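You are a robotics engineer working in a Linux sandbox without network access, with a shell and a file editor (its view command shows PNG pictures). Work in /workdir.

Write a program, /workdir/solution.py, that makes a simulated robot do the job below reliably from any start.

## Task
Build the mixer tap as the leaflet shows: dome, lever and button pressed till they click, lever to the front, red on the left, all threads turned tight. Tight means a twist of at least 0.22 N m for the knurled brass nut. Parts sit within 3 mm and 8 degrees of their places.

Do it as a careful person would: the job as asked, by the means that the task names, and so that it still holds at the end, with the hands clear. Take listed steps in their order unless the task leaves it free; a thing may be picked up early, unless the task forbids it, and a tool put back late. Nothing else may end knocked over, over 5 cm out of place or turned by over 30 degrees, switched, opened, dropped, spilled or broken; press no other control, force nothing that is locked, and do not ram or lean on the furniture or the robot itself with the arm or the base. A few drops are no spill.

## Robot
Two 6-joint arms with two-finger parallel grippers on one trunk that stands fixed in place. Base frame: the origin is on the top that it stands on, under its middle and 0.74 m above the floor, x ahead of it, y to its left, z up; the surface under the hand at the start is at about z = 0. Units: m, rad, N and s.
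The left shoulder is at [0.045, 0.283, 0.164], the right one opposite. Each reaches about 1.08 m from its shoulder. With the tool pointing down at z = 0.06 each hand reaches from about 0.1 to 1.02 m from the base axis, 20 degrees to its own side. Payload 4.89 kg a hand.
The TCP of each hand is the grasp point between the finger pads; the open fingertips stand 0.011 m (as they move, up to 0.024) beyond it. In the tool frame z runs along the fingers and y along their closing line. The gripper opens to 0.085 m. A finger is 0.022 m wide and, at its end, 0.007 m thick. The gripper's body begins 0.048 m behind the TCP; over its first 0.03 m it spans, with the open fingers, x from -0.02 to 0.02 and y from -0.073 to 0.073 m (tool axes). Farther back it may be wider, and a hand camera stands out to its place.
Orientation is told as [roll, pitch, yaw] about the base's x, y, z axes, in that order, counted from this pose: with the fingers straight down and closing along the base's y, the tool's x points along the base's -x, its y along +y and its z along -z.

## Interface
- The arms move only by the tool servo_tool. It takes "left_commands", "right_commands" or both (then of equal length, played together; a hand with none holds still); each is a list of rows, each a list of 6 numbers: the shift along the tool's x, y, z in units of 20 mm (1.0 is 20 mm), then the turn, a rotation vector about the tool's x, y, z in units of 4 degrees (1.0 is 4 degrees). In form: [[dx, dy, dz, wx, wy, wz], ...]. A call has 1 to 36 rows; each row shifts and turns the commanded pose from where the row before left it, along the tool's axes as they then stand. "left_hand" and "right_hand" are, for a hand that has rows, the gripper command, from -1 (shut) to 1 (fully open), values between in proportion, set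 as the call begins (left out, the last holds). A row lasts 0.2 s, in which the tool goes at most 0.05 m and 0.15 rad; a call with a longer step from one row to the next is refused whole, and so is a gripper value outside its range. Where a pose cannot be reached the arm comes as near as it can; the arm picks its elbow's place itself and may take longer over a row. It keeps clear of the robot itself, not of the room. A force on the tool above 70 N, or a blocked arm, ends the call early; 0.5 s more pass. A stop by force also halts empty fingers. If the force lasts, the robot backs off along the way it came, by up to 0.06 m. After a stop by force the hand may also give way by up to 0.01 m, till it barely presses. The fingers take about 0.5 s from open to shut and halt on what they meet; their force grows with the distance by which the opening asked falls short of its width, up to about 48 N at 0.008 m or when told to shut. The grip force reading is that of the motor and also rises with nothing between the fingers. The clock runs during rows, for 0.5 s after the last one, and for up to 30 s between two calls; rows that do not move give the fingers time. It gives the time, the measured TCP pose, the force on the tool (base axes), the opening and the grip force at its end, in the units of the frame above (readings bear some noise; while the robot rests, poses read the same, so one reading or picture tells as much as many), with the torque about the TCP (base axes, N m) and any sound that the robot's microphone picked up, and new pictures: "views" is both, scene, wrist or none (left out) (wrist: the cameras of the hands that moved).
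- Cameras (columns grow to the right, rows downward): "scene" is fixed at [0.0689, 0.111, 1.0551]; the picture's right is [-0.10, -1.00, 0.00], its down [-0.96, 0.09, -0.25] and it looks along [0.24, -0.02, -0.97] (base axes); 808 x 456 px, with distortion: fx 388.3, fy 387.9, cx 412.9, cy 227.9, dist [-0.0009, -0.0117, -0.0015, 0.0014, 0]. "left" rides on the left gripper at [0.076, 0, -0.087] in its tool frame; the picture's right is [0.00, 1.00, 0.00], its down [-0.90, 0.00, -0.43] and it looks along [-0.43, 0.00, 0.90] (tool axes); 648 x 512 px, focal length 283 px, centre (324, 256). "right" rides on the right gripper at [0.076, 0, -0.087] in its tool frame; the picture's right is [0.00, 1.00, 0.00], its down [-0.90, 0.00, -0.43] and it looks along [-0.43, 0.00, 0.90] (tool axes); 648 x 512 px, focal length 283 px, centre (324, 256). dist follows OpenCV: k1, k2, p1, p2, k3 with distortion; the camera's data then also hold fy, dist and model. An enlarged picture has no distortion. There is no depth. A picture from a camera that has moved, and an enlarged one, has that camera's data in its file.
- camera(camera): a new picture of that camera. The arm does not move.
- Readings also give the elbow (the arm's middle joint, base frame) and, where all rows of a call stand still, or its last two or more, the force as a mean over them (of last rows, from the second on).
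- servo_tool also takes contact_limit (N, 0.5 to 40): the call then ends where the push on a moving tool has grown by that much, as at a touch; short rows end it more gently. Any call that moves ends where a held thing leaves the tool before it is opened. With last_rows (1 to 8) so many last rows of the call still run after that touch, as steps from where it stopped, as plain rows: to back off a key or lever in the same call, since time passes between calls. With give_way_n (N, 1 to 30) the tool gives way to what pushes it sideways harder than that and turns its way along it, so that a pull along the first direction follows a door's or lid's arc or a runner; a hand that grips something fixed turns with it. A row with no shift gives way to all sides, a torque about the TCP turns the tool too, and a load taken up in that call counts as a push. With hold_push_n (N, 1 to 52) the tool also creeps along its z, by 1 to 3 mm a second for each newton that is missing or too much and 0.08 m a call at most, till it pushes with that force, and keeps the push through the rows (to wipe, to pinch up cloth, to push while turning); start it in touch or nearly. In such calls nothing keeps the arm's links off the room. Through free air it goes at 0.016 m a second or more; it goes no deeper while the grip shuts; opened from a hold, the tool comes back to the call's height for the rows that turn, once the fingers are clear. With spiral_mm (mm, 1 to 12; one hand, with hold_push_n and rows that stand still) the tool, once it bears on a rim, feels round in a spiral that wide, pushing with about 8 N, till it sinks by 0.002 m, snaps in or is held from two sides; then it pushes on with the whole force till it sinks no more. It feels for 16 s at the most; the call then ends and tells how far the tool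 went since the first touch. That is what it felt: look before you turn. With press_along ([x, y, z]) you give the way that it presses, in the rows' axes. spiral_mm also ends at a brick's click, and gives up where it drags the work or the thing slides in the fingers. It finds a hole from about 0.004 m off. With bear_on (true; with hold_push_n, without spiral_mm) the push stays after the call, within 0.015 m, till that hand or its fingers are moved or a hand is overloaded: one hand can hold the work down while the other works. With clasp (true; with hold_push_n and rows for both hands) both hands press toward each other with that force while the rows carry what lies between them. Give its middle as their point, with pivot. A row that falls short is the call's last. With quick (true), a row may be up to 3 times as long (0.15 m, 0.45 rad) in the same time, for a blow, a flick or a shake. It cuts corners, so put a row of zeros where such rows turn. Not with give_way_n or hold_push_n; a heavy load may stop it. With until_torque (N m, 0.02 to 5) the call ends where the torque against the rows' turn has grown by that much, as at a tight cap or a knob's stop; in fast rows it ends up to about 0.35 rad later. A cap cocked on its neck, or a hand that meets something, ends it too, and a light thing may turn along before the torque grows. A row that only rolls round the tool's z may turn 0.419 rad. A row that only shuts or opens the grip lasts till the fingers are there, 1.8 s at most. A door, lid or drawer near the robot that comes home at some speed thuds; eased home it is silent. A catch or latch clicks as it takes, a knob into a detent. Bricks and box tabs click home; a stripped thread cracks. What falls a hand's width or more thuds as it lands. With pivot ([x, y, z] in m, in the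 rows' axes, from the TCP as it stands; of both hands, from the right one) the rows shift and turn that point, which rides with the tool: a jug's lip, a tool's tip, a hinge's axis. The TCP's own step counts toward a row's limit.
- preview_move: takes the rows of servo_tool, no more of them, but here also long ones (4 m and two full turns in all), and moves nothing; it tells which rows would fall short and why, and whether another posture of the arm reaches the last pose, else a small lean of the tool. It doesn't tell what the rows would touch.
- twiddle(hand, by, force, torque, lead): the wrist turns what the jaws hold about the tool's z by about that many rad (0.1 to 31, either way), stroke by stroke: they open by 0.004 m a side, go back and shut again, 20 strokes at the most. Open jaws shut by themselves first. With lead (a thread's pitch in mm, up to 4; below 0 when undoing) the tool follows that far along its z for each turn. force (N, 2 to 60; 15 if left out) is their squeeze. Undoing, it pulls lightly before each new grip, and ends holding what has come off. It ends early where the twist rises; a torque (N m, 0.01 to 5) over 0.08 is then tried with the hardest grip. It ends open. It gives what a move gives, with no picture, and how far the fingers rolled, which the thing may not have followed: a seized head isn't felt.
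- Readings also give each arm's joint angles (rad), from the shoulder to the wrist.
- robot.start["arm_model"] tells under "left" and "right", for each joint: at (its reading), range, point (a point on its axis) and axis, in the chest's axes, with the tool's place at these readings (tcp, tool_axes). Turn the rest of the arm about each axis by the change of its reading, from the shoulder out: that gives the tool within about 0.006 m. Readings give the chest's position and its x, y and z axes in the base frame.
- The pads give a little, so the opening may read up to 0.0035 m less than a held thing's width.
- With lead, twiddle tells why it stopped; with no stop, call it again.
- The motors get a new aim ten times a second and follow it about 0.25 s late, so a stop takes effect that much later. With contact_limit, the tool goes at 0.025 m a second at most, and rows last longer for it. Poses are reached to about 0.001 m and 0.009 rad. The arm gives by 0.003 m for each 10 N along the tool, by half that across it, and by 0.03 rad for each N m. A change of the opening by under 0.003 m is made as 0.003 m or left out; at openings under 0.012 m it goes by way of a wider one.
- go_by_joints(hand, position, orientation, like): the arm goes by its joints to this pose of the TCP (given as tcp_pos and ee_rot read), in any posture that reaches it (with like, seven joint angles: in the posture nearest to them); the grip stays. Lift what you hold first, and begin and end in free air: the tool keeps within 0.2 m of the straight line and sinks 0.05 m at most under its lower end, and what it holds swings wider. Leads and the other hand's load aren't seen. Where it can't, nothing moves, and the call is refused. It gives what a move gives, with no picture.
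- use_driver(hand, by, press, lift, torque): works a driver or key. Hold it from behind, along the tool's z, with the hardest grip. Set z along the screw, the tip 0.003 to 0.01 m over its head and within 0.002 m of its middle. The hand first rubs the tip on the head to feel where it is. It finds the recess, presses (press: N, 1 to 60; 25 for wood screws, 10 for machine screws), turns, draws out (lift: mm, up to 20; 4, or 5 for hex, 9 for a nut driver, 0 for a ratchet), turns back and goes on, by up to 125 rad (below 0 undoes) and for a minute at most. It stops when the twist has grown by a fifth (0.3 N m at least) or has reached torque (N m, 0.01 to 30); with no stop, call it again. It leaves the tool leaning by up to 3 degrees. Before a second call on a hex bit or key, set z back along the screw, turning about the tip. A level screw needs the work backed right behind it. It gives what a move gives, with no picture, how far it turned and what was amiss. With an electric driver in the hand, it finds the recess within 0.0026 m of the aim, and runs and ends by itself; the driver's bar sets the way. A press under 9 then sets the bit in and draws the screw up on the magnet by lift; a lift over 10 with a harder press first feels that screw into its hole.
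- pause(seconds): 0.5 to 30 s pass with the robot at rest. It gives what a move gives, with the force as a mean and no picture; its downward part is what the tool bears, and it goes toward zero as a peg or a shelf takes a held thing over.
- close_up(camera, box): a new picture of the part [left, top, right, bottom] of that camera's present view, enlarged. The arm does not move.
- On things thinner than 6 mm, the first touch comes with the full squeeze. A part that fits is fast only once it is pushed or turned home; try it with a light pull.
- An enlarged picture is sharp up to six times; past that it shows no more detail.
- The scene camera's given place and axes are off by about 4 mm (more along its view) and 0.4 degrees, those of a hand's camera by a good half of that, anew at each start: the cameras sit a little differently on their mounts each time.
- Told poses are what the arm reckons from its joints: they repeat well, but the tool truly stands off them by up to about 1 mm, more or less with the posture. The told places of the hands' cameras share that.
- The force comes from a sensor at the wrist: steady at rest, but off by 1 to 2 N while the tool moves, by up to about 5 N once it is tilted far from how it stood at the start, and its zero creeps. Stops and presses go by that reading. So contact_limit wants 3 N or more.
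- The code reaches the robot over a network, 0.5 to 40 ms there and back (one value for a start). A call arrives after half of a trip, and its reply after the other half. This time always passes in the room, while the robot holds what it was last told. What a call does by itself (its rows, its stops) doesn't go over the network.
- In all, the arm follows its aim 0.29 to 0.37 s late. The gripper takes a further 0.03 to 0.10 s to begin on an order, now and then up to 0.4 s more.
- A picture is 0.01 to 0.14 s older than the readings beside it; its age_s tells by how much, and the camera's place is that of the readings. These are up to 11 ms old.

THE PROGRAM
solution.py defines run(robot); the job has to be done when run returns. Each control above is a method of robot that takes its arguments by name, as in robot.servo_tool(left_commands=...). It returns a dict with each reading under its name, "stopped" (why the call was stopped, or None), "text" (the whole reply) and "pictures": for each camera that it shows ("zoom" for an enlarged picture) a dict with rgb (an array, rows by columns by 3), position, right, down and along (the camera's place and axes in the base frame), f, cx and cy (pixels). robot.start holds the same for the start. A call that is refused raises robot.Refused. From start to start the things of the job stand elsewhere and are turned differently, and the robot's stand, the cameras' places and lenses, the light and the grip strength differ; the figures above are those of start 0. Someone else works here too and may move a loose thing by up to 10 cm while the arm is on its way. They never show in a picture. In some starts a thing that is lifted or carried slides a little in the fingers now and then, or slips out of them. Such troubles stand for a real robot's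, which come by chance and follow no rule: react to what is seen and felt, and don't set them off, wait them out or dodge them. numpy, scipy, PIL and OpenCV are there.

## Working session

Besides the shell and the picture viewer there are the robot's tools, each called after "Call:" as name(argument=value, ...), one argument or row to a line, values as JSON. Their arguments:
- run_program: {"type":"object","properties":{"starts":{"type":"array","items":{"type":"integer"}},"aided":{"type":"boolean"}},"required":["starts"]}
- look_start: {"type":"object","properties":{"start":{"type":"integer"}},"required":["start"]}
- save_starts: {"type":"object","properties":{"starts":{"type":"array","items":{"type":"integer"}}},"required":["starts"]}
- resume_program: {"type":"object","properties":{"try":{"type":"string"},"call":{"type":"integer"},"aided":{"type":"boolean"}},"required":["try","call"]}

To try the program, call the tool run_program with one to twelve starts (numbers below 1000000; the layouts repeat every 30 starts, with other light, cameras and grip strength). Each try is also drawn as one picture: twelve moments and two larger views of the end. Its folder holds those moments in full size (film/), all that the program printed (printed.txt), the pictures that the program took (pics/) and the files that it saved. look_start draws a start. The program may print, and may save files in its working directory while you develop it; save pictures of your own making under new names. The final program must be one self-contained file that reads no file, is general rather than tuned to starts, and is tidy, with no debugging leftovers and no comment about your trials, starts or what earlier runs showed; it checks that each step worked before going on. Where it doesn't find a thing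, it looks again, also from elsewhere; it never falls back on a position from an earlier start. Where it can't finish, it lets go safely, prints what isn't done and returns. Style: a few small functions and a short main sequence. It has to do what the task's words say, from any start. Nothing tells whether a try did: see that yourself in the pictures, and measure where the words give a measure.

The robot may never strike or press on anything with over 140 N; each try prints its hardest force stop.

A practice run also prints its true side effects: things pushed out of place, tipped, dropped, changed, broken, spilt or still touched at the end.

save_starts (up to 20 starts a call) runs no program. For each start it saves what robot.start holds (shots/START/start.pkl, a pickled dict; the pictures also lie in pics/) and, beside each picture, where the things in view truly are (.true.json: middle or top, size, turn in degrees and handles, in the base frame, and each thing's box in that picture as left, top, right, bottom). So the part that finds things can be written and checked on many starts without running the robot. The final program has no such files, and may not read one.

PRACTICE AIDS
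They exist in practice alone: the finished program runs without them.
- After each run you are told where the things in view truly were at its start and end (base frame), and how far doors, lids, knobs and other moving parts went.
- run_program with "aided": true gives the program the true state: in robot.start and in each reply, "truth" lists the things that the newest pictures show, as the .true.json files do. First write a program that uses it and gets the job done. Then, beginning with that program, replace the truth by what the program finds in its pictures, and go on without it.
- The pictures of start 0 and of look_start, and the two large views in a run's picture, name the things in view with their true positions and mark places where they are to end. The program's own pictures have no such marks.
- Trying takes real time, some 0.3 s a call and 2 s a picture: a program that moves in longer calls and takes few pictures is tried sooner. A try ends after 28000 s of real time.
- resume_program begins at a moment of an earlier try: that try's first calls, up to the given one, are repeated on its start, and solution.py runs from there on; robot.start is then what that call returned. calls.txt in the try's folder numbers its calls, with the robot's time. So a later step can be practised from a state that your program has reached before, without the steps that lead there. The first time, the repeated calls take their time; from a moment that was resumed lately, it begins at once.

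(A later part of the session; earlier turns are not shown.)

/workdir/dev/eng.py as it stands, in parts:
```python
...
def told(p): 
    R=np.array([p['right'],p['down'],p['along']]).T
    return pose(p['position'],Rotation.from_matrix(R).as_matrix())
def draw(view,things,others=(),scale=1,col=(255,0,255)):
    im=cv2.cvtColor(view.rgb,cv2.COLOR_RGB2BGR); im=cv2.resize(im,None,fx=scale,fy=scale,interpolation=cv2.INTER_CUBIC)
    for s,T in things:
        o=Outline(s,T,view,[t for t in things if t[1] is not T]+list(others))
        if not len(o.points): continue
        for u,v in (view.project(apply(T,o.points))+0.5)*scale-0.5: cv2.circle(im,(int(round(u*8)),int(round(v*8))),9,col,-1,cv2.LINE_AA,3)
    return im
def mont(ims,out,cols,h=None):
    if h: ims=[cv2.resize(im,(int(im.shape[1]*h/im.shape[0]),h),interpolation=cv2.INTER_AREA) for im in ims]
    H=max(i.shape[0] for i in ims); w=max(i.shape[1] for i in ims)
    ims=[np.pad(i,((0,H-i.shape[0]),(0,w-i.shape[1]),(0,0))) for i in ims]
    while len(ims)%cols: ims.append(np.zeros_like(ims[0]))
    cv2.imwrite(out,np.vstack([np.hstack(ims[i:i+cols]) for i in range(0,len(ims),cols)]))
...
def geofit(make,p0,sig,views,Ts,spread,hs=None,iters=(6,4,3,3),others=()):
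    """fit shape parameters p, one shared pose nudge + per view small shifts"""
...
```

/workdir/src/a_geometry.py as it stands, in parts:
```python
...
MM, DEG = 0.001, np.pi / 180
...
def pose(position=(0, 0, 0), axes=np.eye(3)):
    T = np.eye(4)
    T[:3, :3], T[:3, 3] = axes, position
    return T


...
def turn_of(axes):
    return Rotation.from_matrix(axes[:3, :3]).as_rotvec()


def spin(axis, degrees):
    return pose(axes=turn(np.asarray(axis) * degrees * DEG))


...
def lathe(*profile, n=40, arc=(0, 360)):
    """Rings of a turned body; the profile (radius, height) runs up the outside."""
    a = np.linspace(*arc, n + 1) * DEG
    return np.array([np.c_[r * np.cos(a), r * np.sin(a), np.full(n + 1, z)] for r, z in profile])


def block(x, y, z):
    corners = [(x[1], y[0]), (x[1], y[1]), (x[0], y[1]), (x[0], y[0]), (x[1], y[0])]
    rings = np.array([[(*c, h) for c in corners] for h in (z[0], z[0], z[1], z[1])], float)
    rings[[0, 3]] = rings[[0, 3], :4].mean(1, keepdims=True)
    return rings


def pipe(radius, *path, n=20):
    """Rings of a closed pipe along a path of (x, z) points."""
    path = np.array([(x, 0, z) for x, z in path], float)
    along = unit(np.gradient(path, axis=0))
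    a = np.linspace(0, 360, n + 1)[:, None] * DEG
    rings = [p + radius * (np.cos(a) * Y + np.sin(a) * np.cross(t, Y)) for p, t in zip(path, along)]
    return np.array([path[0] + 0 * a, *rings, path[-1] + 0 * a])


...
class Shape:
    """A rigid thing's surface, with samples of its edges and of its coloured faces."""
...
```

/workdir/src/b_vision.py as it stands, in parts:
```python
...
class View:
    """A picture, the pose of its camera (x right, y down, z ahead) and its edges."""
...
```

View /workdir/pics/m2.png

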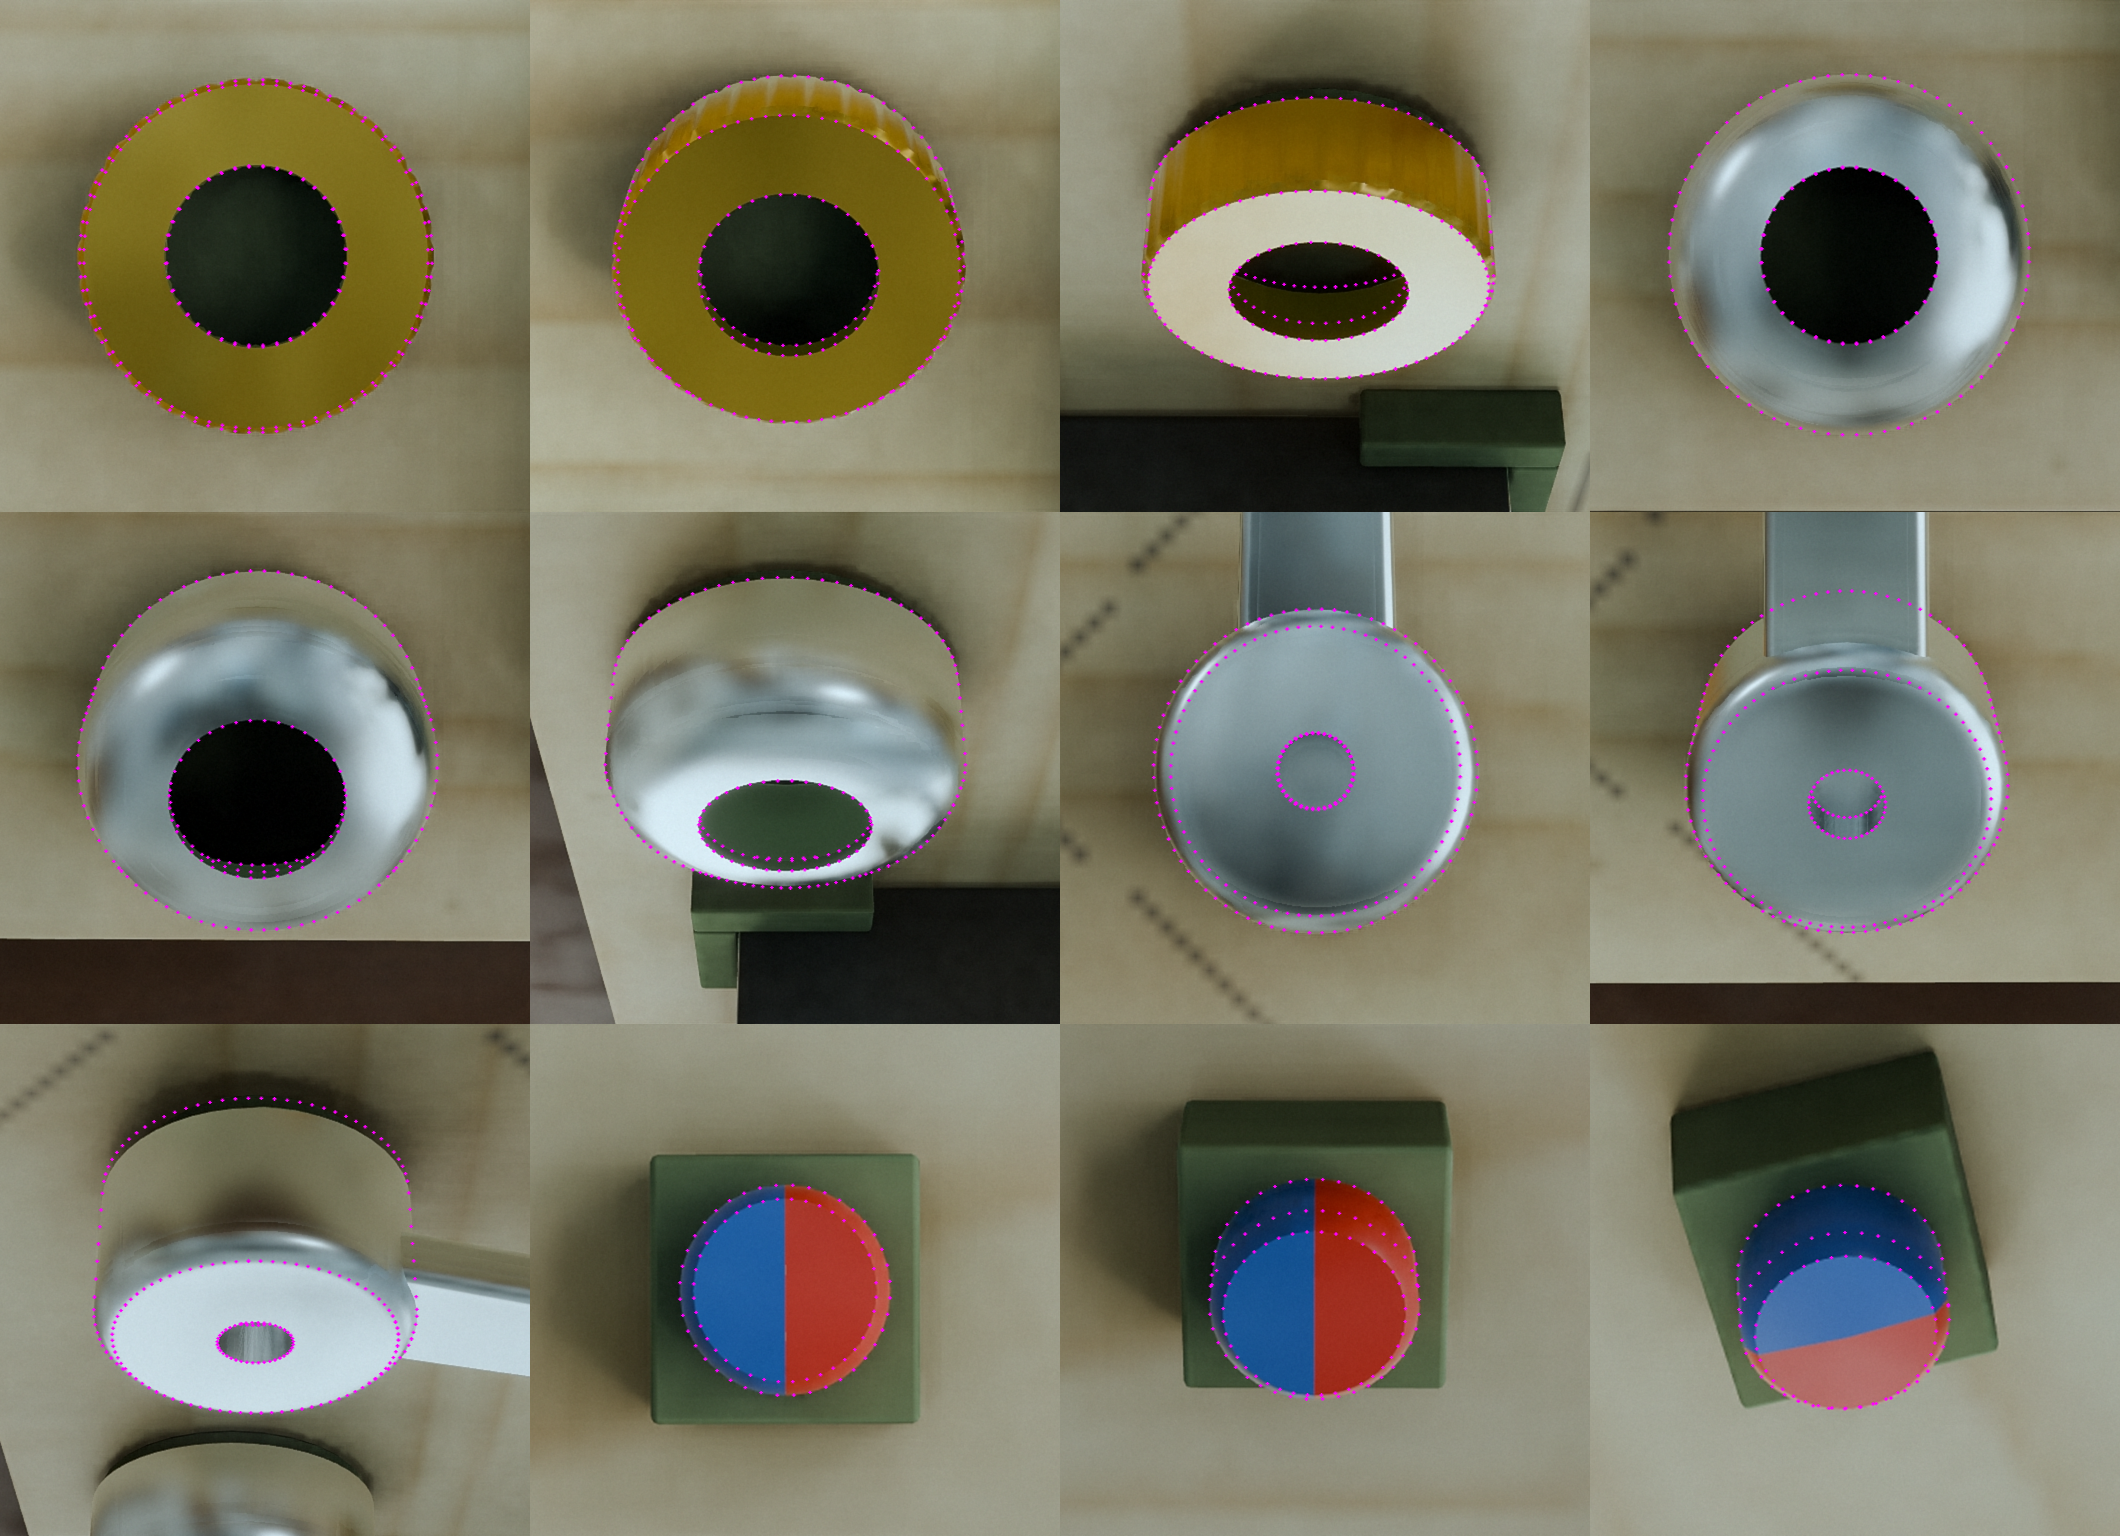

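View /workdir/pics/m1.png

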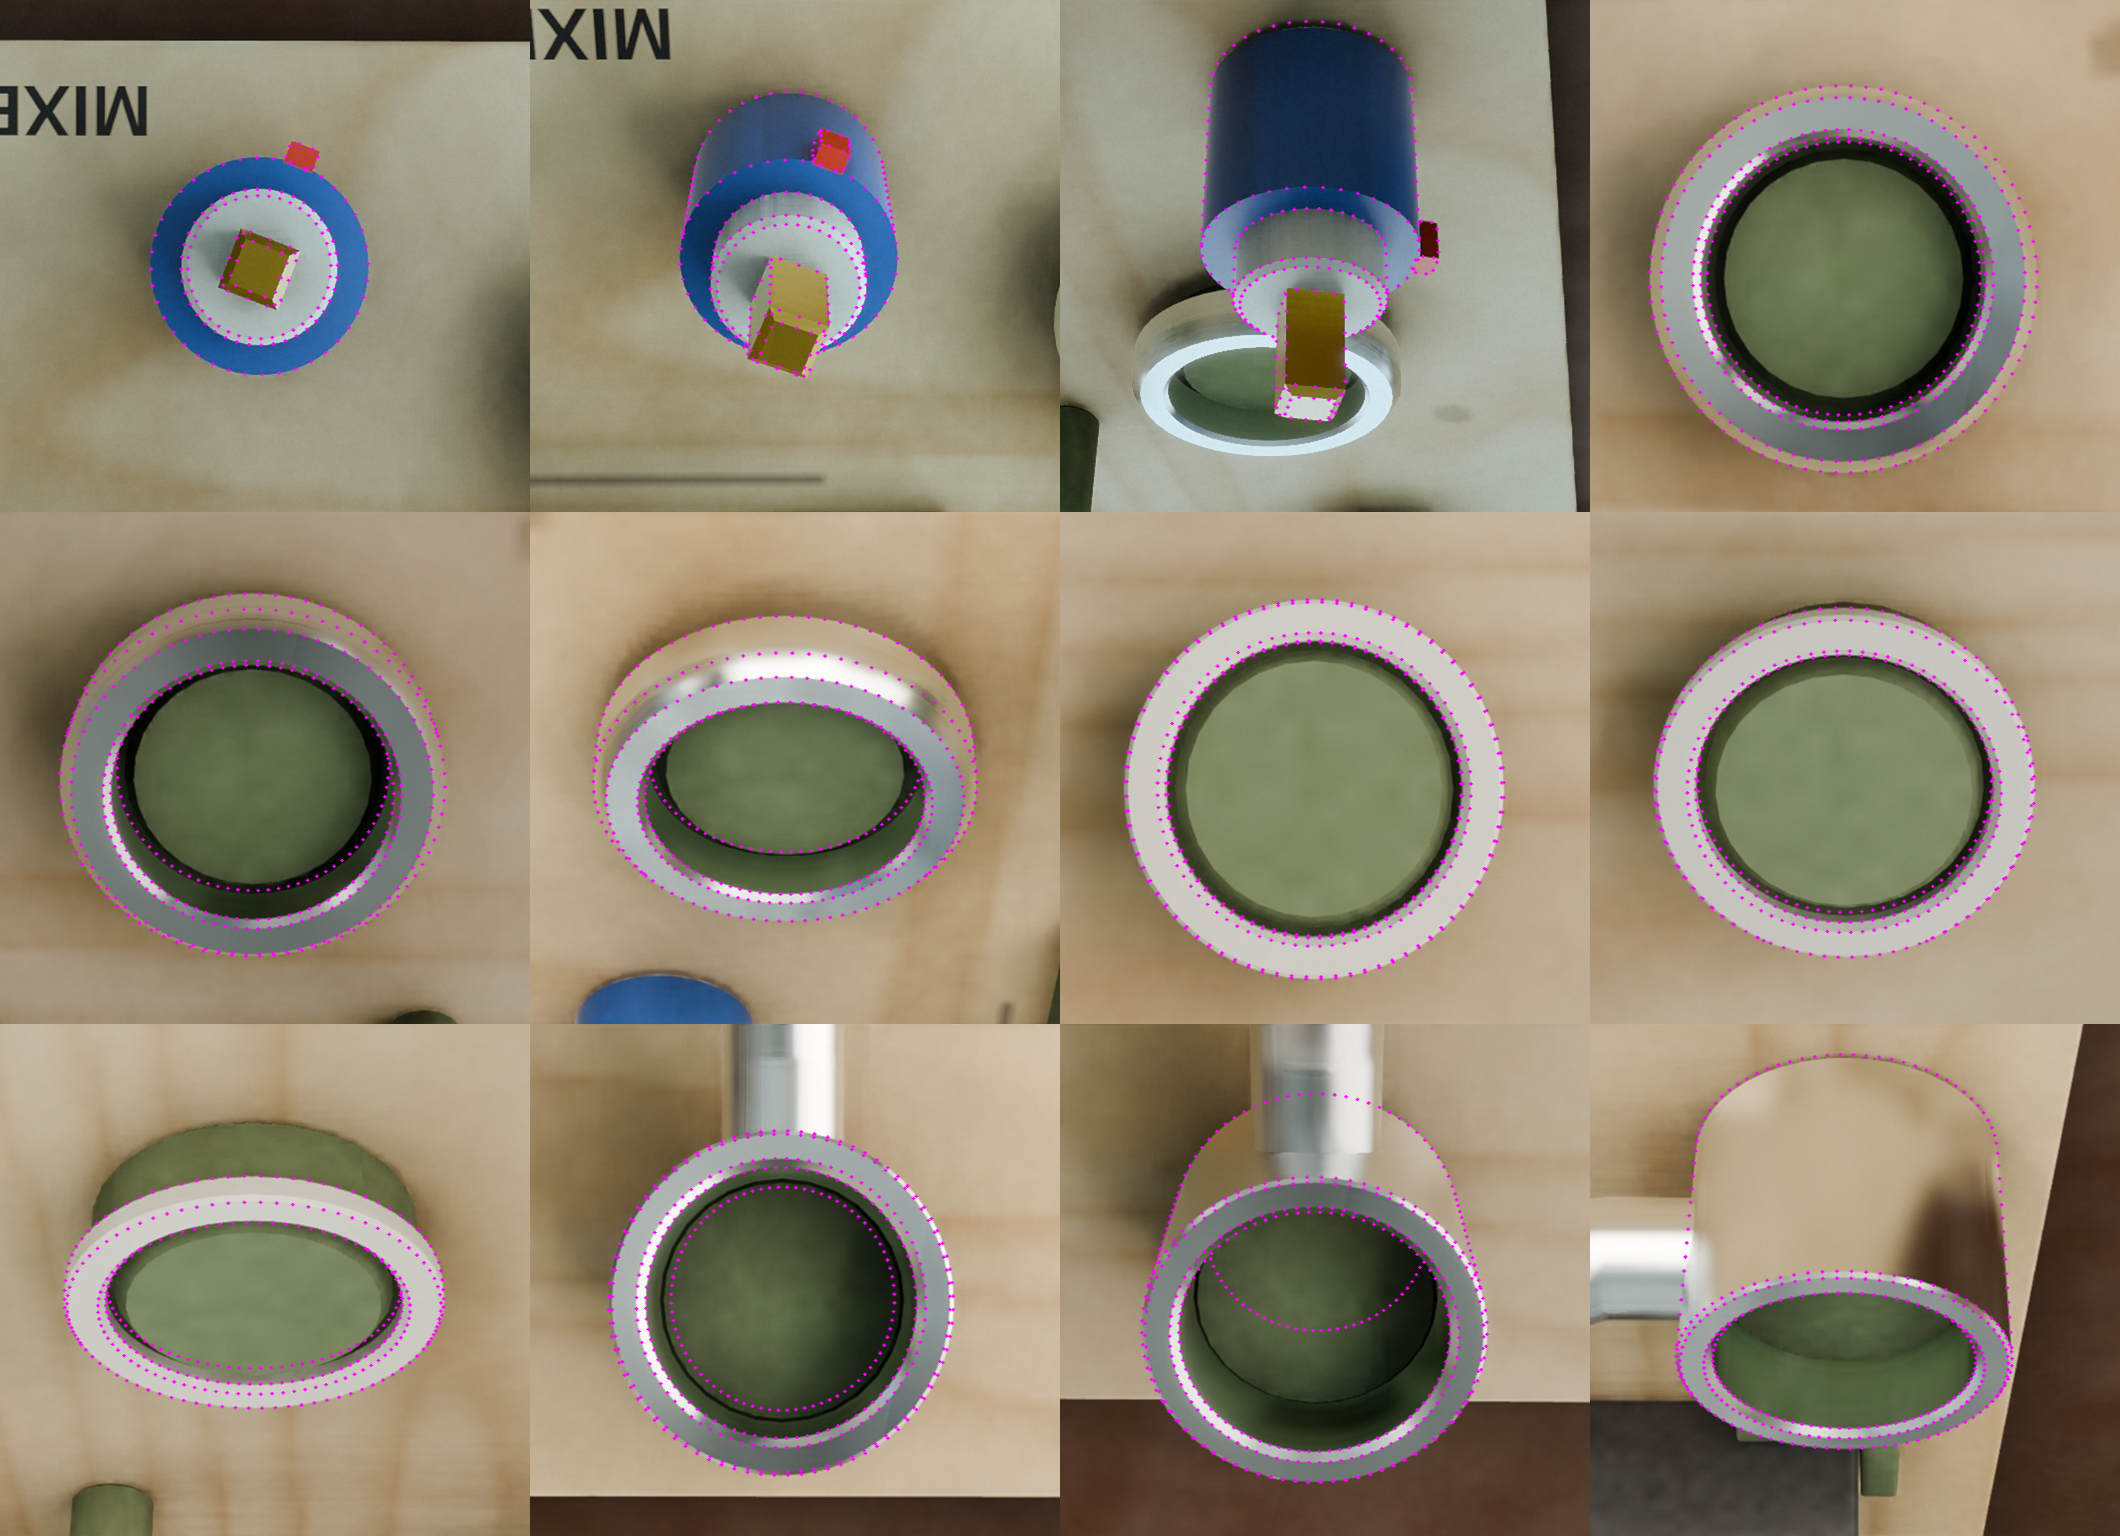

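```bash
cd /workdir; cat >> src/a_geometry.py <<'E'
E
python - <<'E'
import re
s=open('/workdir/src/a_geometry.py').read()
s=s.replace('''def pipe(radius''','''def bar(*sections):
    """Rings of a closed bar along x, through sections (x, half width, bottom, top)."""
    rings = np.array([[(x, w, b), (x, w, t), (x, -w, t), (x, -w, b), (x, w, b)] for x, w, b, t in sections], float)
    ends = rings[[0, -1], :4].mean(1, keepdims=True) + 0 * rings[0]
    return np.array([ends[0], *rings, ends[1]])


def pipe(radius''')
a=s.index('def block'); b=s.index('def bar')
s=s[:a]+s[b:]
open('/workdir/src/a_geometry.py','w').write(s)
E
cat > dev/g3.py <<'E'
exec(open('/workdir/dev/eng.py').read())
d=pickle.load(open('runs/018_start2/geo.pkl','rb')); B=np.array([0.34,0.02,0]); Hs=pickle.load(open('dev/H.pkl','rb'))
M={}
M['lever']=(lambda a,z0,w0,t0,b0,w1,t1,b1,x1:Shape(lathe((0,0),(20.5,0),(a,z0),(a,20.5),(21.3,22.4),(19.2,24),(5.1,24),(5.1,18),(0,18)),bar((x1,w1,b1,t1),(-15,w0,b0,t0))),[21.9,1.6,10.5,18.2,9.1,8.5,34.7,28,-93.5],[.1,-.255,.021],0,[13,14,16,18,15,17])
M['glide']=(lambda a,h,b,c,e,f,t:Shape(lathe((e,0),(a,0),(a,h),(b,t),(c,t),(e,f),(e,0))),[27,3.5,26.5,22.2,21.2,3.1,4.05],[0,.255,.027],0,[35,36,37])
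M['spout']=(lambda r,z0,x1,x2,z2,x3,z3,x4,z4,z5:Shape(lathe((21.2,0),(27,0),(27,43.3),(26.3,44),(22.5,44),(21.2,42.7),(21.2,0)),pipe(r,(-24,z0),(x1,z0),(x1-6,z0+1.5),(x2,z2),(x3,z3),(x4,z4),(x4-.01,z5))),[11,20,-42,-128,57,-141,56.5,-148,47,31],[.112,.165,.015],0,[39,41,43,42])
ims=[]
for n in sys.argv[1:]:
    make,p,at,yaw,idx=M[n]
    views=[View(d[i]['pic'],told(d[i]['pic'])@Hs[d[i]['side']]) for i in idx]
    T,q=fit(make(*p),pose(B+at)@spin(Z,yaw),views,[2,2,1,0.3,0.3,0.1])
    p,Ts=geofit(make,p,[.7+2*(n!='glide')]*len(p),views,[T]*len(views),[1,1,1,.1,.1,0.1],iters=(10,8,6,4,3,3))
    print(n,round(q,2),p,(Ts[0][:3,3]-B)*1e3,turn_of(Ts[0])/DEG)
    if n!='glide': ims+=[draw(v,[(make(*p),T)])[:,60:590] for v,T in zip(views,Ts)][:4]
mont(ims,'pics/m1.png',4)
E
python dev/g3.py glide lever spout
```

```text
glide 0.66 [27.08  1.71 26.96 22.2  21.08  2.12  2.57] [  0.12 254.95  28.3 ] [-0.28 -0.14  0.01]
lever 0.59 [ 21.86   1.3   10.5   18.89  12.11   7.86  32.58  27.61 -92.49] [ 100.4  -255.38   20.82] [-0.1   0.48 -0.11]
spout 0.67 [   9.97   21.33  -40.44 -133.14   55.96 -141.09   55.48 -148.65   39.58   30.87] [112.16 164.73  14.99] [-0.07 -0.08 -0.19]
```

View /workdir/pics/m1.png

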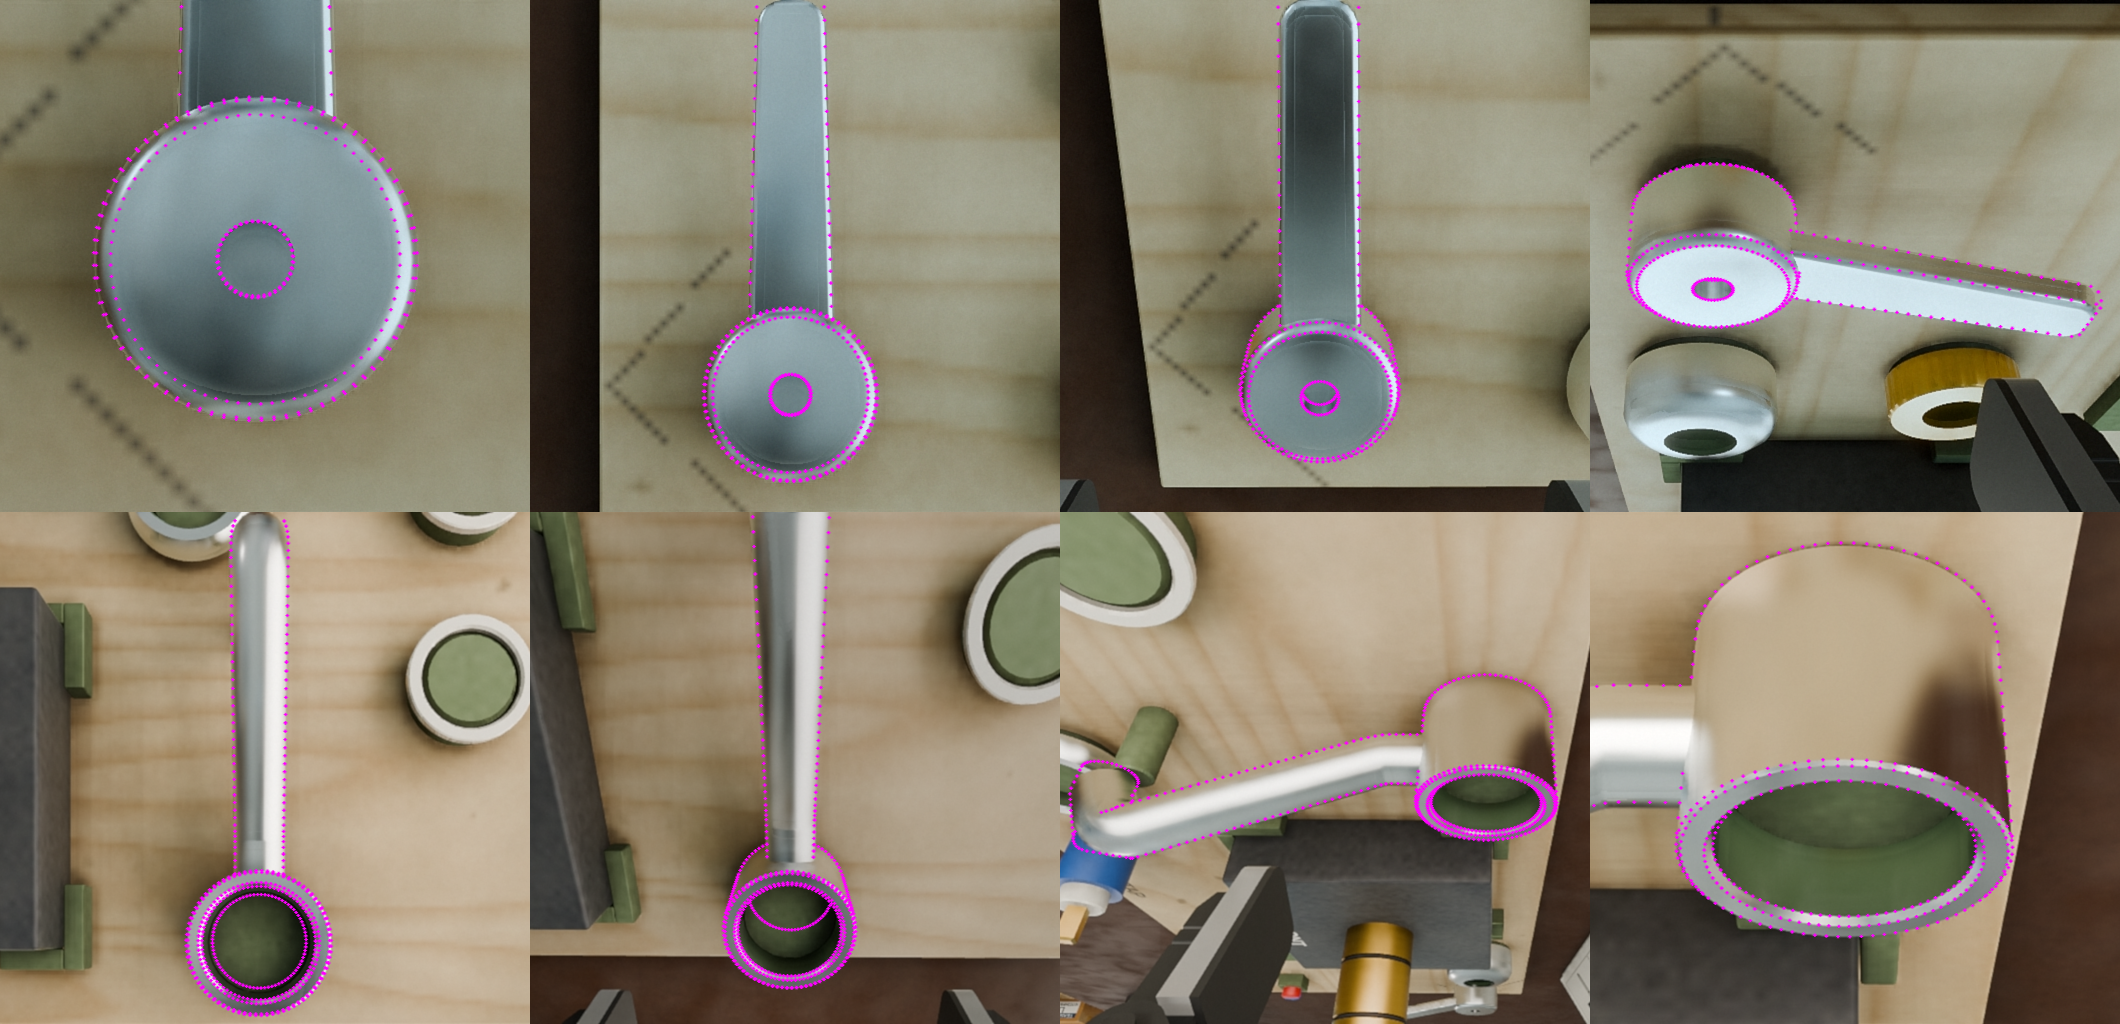

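```bash
cd /workdir; python - <<'E'
import pickle,numpy as np
s=pickle.load(open('shots/2/start.pkl','rb'))
print([k for k in s])
m=s['arm_model']
for side in ('left','right'):
    print(side,{k:v for k,v in m[side].items() if k!='joints'} if isinstance(m[side],dict) else type(m[side]))
    for j in m[side]['joints']: print('  ',j)
print(s['chest position'],s['chest axes'],s['left_joint angles'],s['left_tcp_pos'])
for k in range(30):
    s=pickle.load(open(f'shots/{k}/start.pkl','rb')); print(k,s['left_tcp_pos'],s['right_tcp_pos'],s['left_ee_rot'],s['chest position'],round(s['pictures']['left']['f']),s['arm_model']['left']['joints'][0]['point']) if k%4==0 else 0
E
grep -h -i "reach\|short" runs/00[4-7]*/printed.txt | cut -c1-330 | sort | uniq | shuf -n 6 --random-source=solution.py
```

```text
['stopped', 'text', 'time_s', 'left_tcp_pos', 'left_ee_rot', 'left_wrist_force', 'left_ft_torque', 'left_opening', 'left_gripper_force', 'left_joint angles', 'left_elbow', 'right_tcp_pos', 'right_ee_rot', 'right_wrist_force', 'right_ft_torque', 'right_opening', 'right_gripper_force', 'right_joint angles', 'right_elbow', 'chest position', 'chest axes', 'pictures', 'arm_model']
left {'at': [0.10053, -0.06685, 0.0, 1.69838, 1.63171, 1.57097, 0.10018], 'range': [[-2.96706, 2.96706], [-1.65806, 1.95477], [0.0, 0.0], [0.03491, 2.86234], [-1.15192, 4.76475], [-2.96706, 2.96706], [-3.05433, 3.05433]], 'point': [[0.06, 0.42, 0.0], [0.0461, 0.2827, 0.0], [0.0461, 0.2827, 0.0], [0.0311, 0.4159, 0.4241], [0.4204, 0.3766, 0.4003], [0.4076, 0.2502, 0.4003], [0.5071, 0.2402, 0.3003]], 'axis': [[0.0, 0.0, -1.0], [0.1004, 0.9949, 0.0], [0.0, 0.0, 0.0], [0.1004, 0.9949, 0.0], [-0.1004, -0.9949, 0.0], [0.9949, -0.1004, 0.0002], [-0.0002, -0.0001, 1.0]], 'slides': [False, False, False, False, False,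 False, False], 'tcp': [0.5071, 0.2402, 0.1583], 'tool_axes': [[-1.0, 0.0004, -0.0002], [0.0004, 1.0, 0.0001], [0.0002, 0.0001, -1.0]]}
right [0.15, 0.225, 0.03] 0 right hand would fall short: row 1, 2 (row 1: the arm would meet the other arm; short by 0.029 m and 0.0 rad; no clear posture reaches the last pose from here)
right [0.08, -0.16, 0.02] -90 every row is in reach
right [0.255, -0.325, 0.03] 90 right hand would fall short: row 2 (row 2: the arm would meet the robot's body; short by 0.029 m and 0.0 rad; no clear posture reaches the last pose from here; it does with the tool turned by [-0.192, -0.192, 0.0] rad about the base axes)
right [0.255, -0.325, 0.03] 60 right hand would fall short: row 2 (row 2: the arm would meet the robot's body; short by 0.029 m and 0.0 rad; no clear posture reaches the last pose from here; it does with the tool turned by [-0.14, -0.227, 0.0] rad about the base axes)
right [0.2, 0.325, 0.03] 90 right hand would fall short: row 1, 2 (row 1: the arm would meet the other arm; short by 0.016 m and 0.052 rad; no clear posture reaches the last pose from here)
right [0.08, -0.16, 0.02] 170 every row is in reachTraceback (most recent call last):
  File "<stdin>", line 7, in <module>
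KeyError: 'joints'
```

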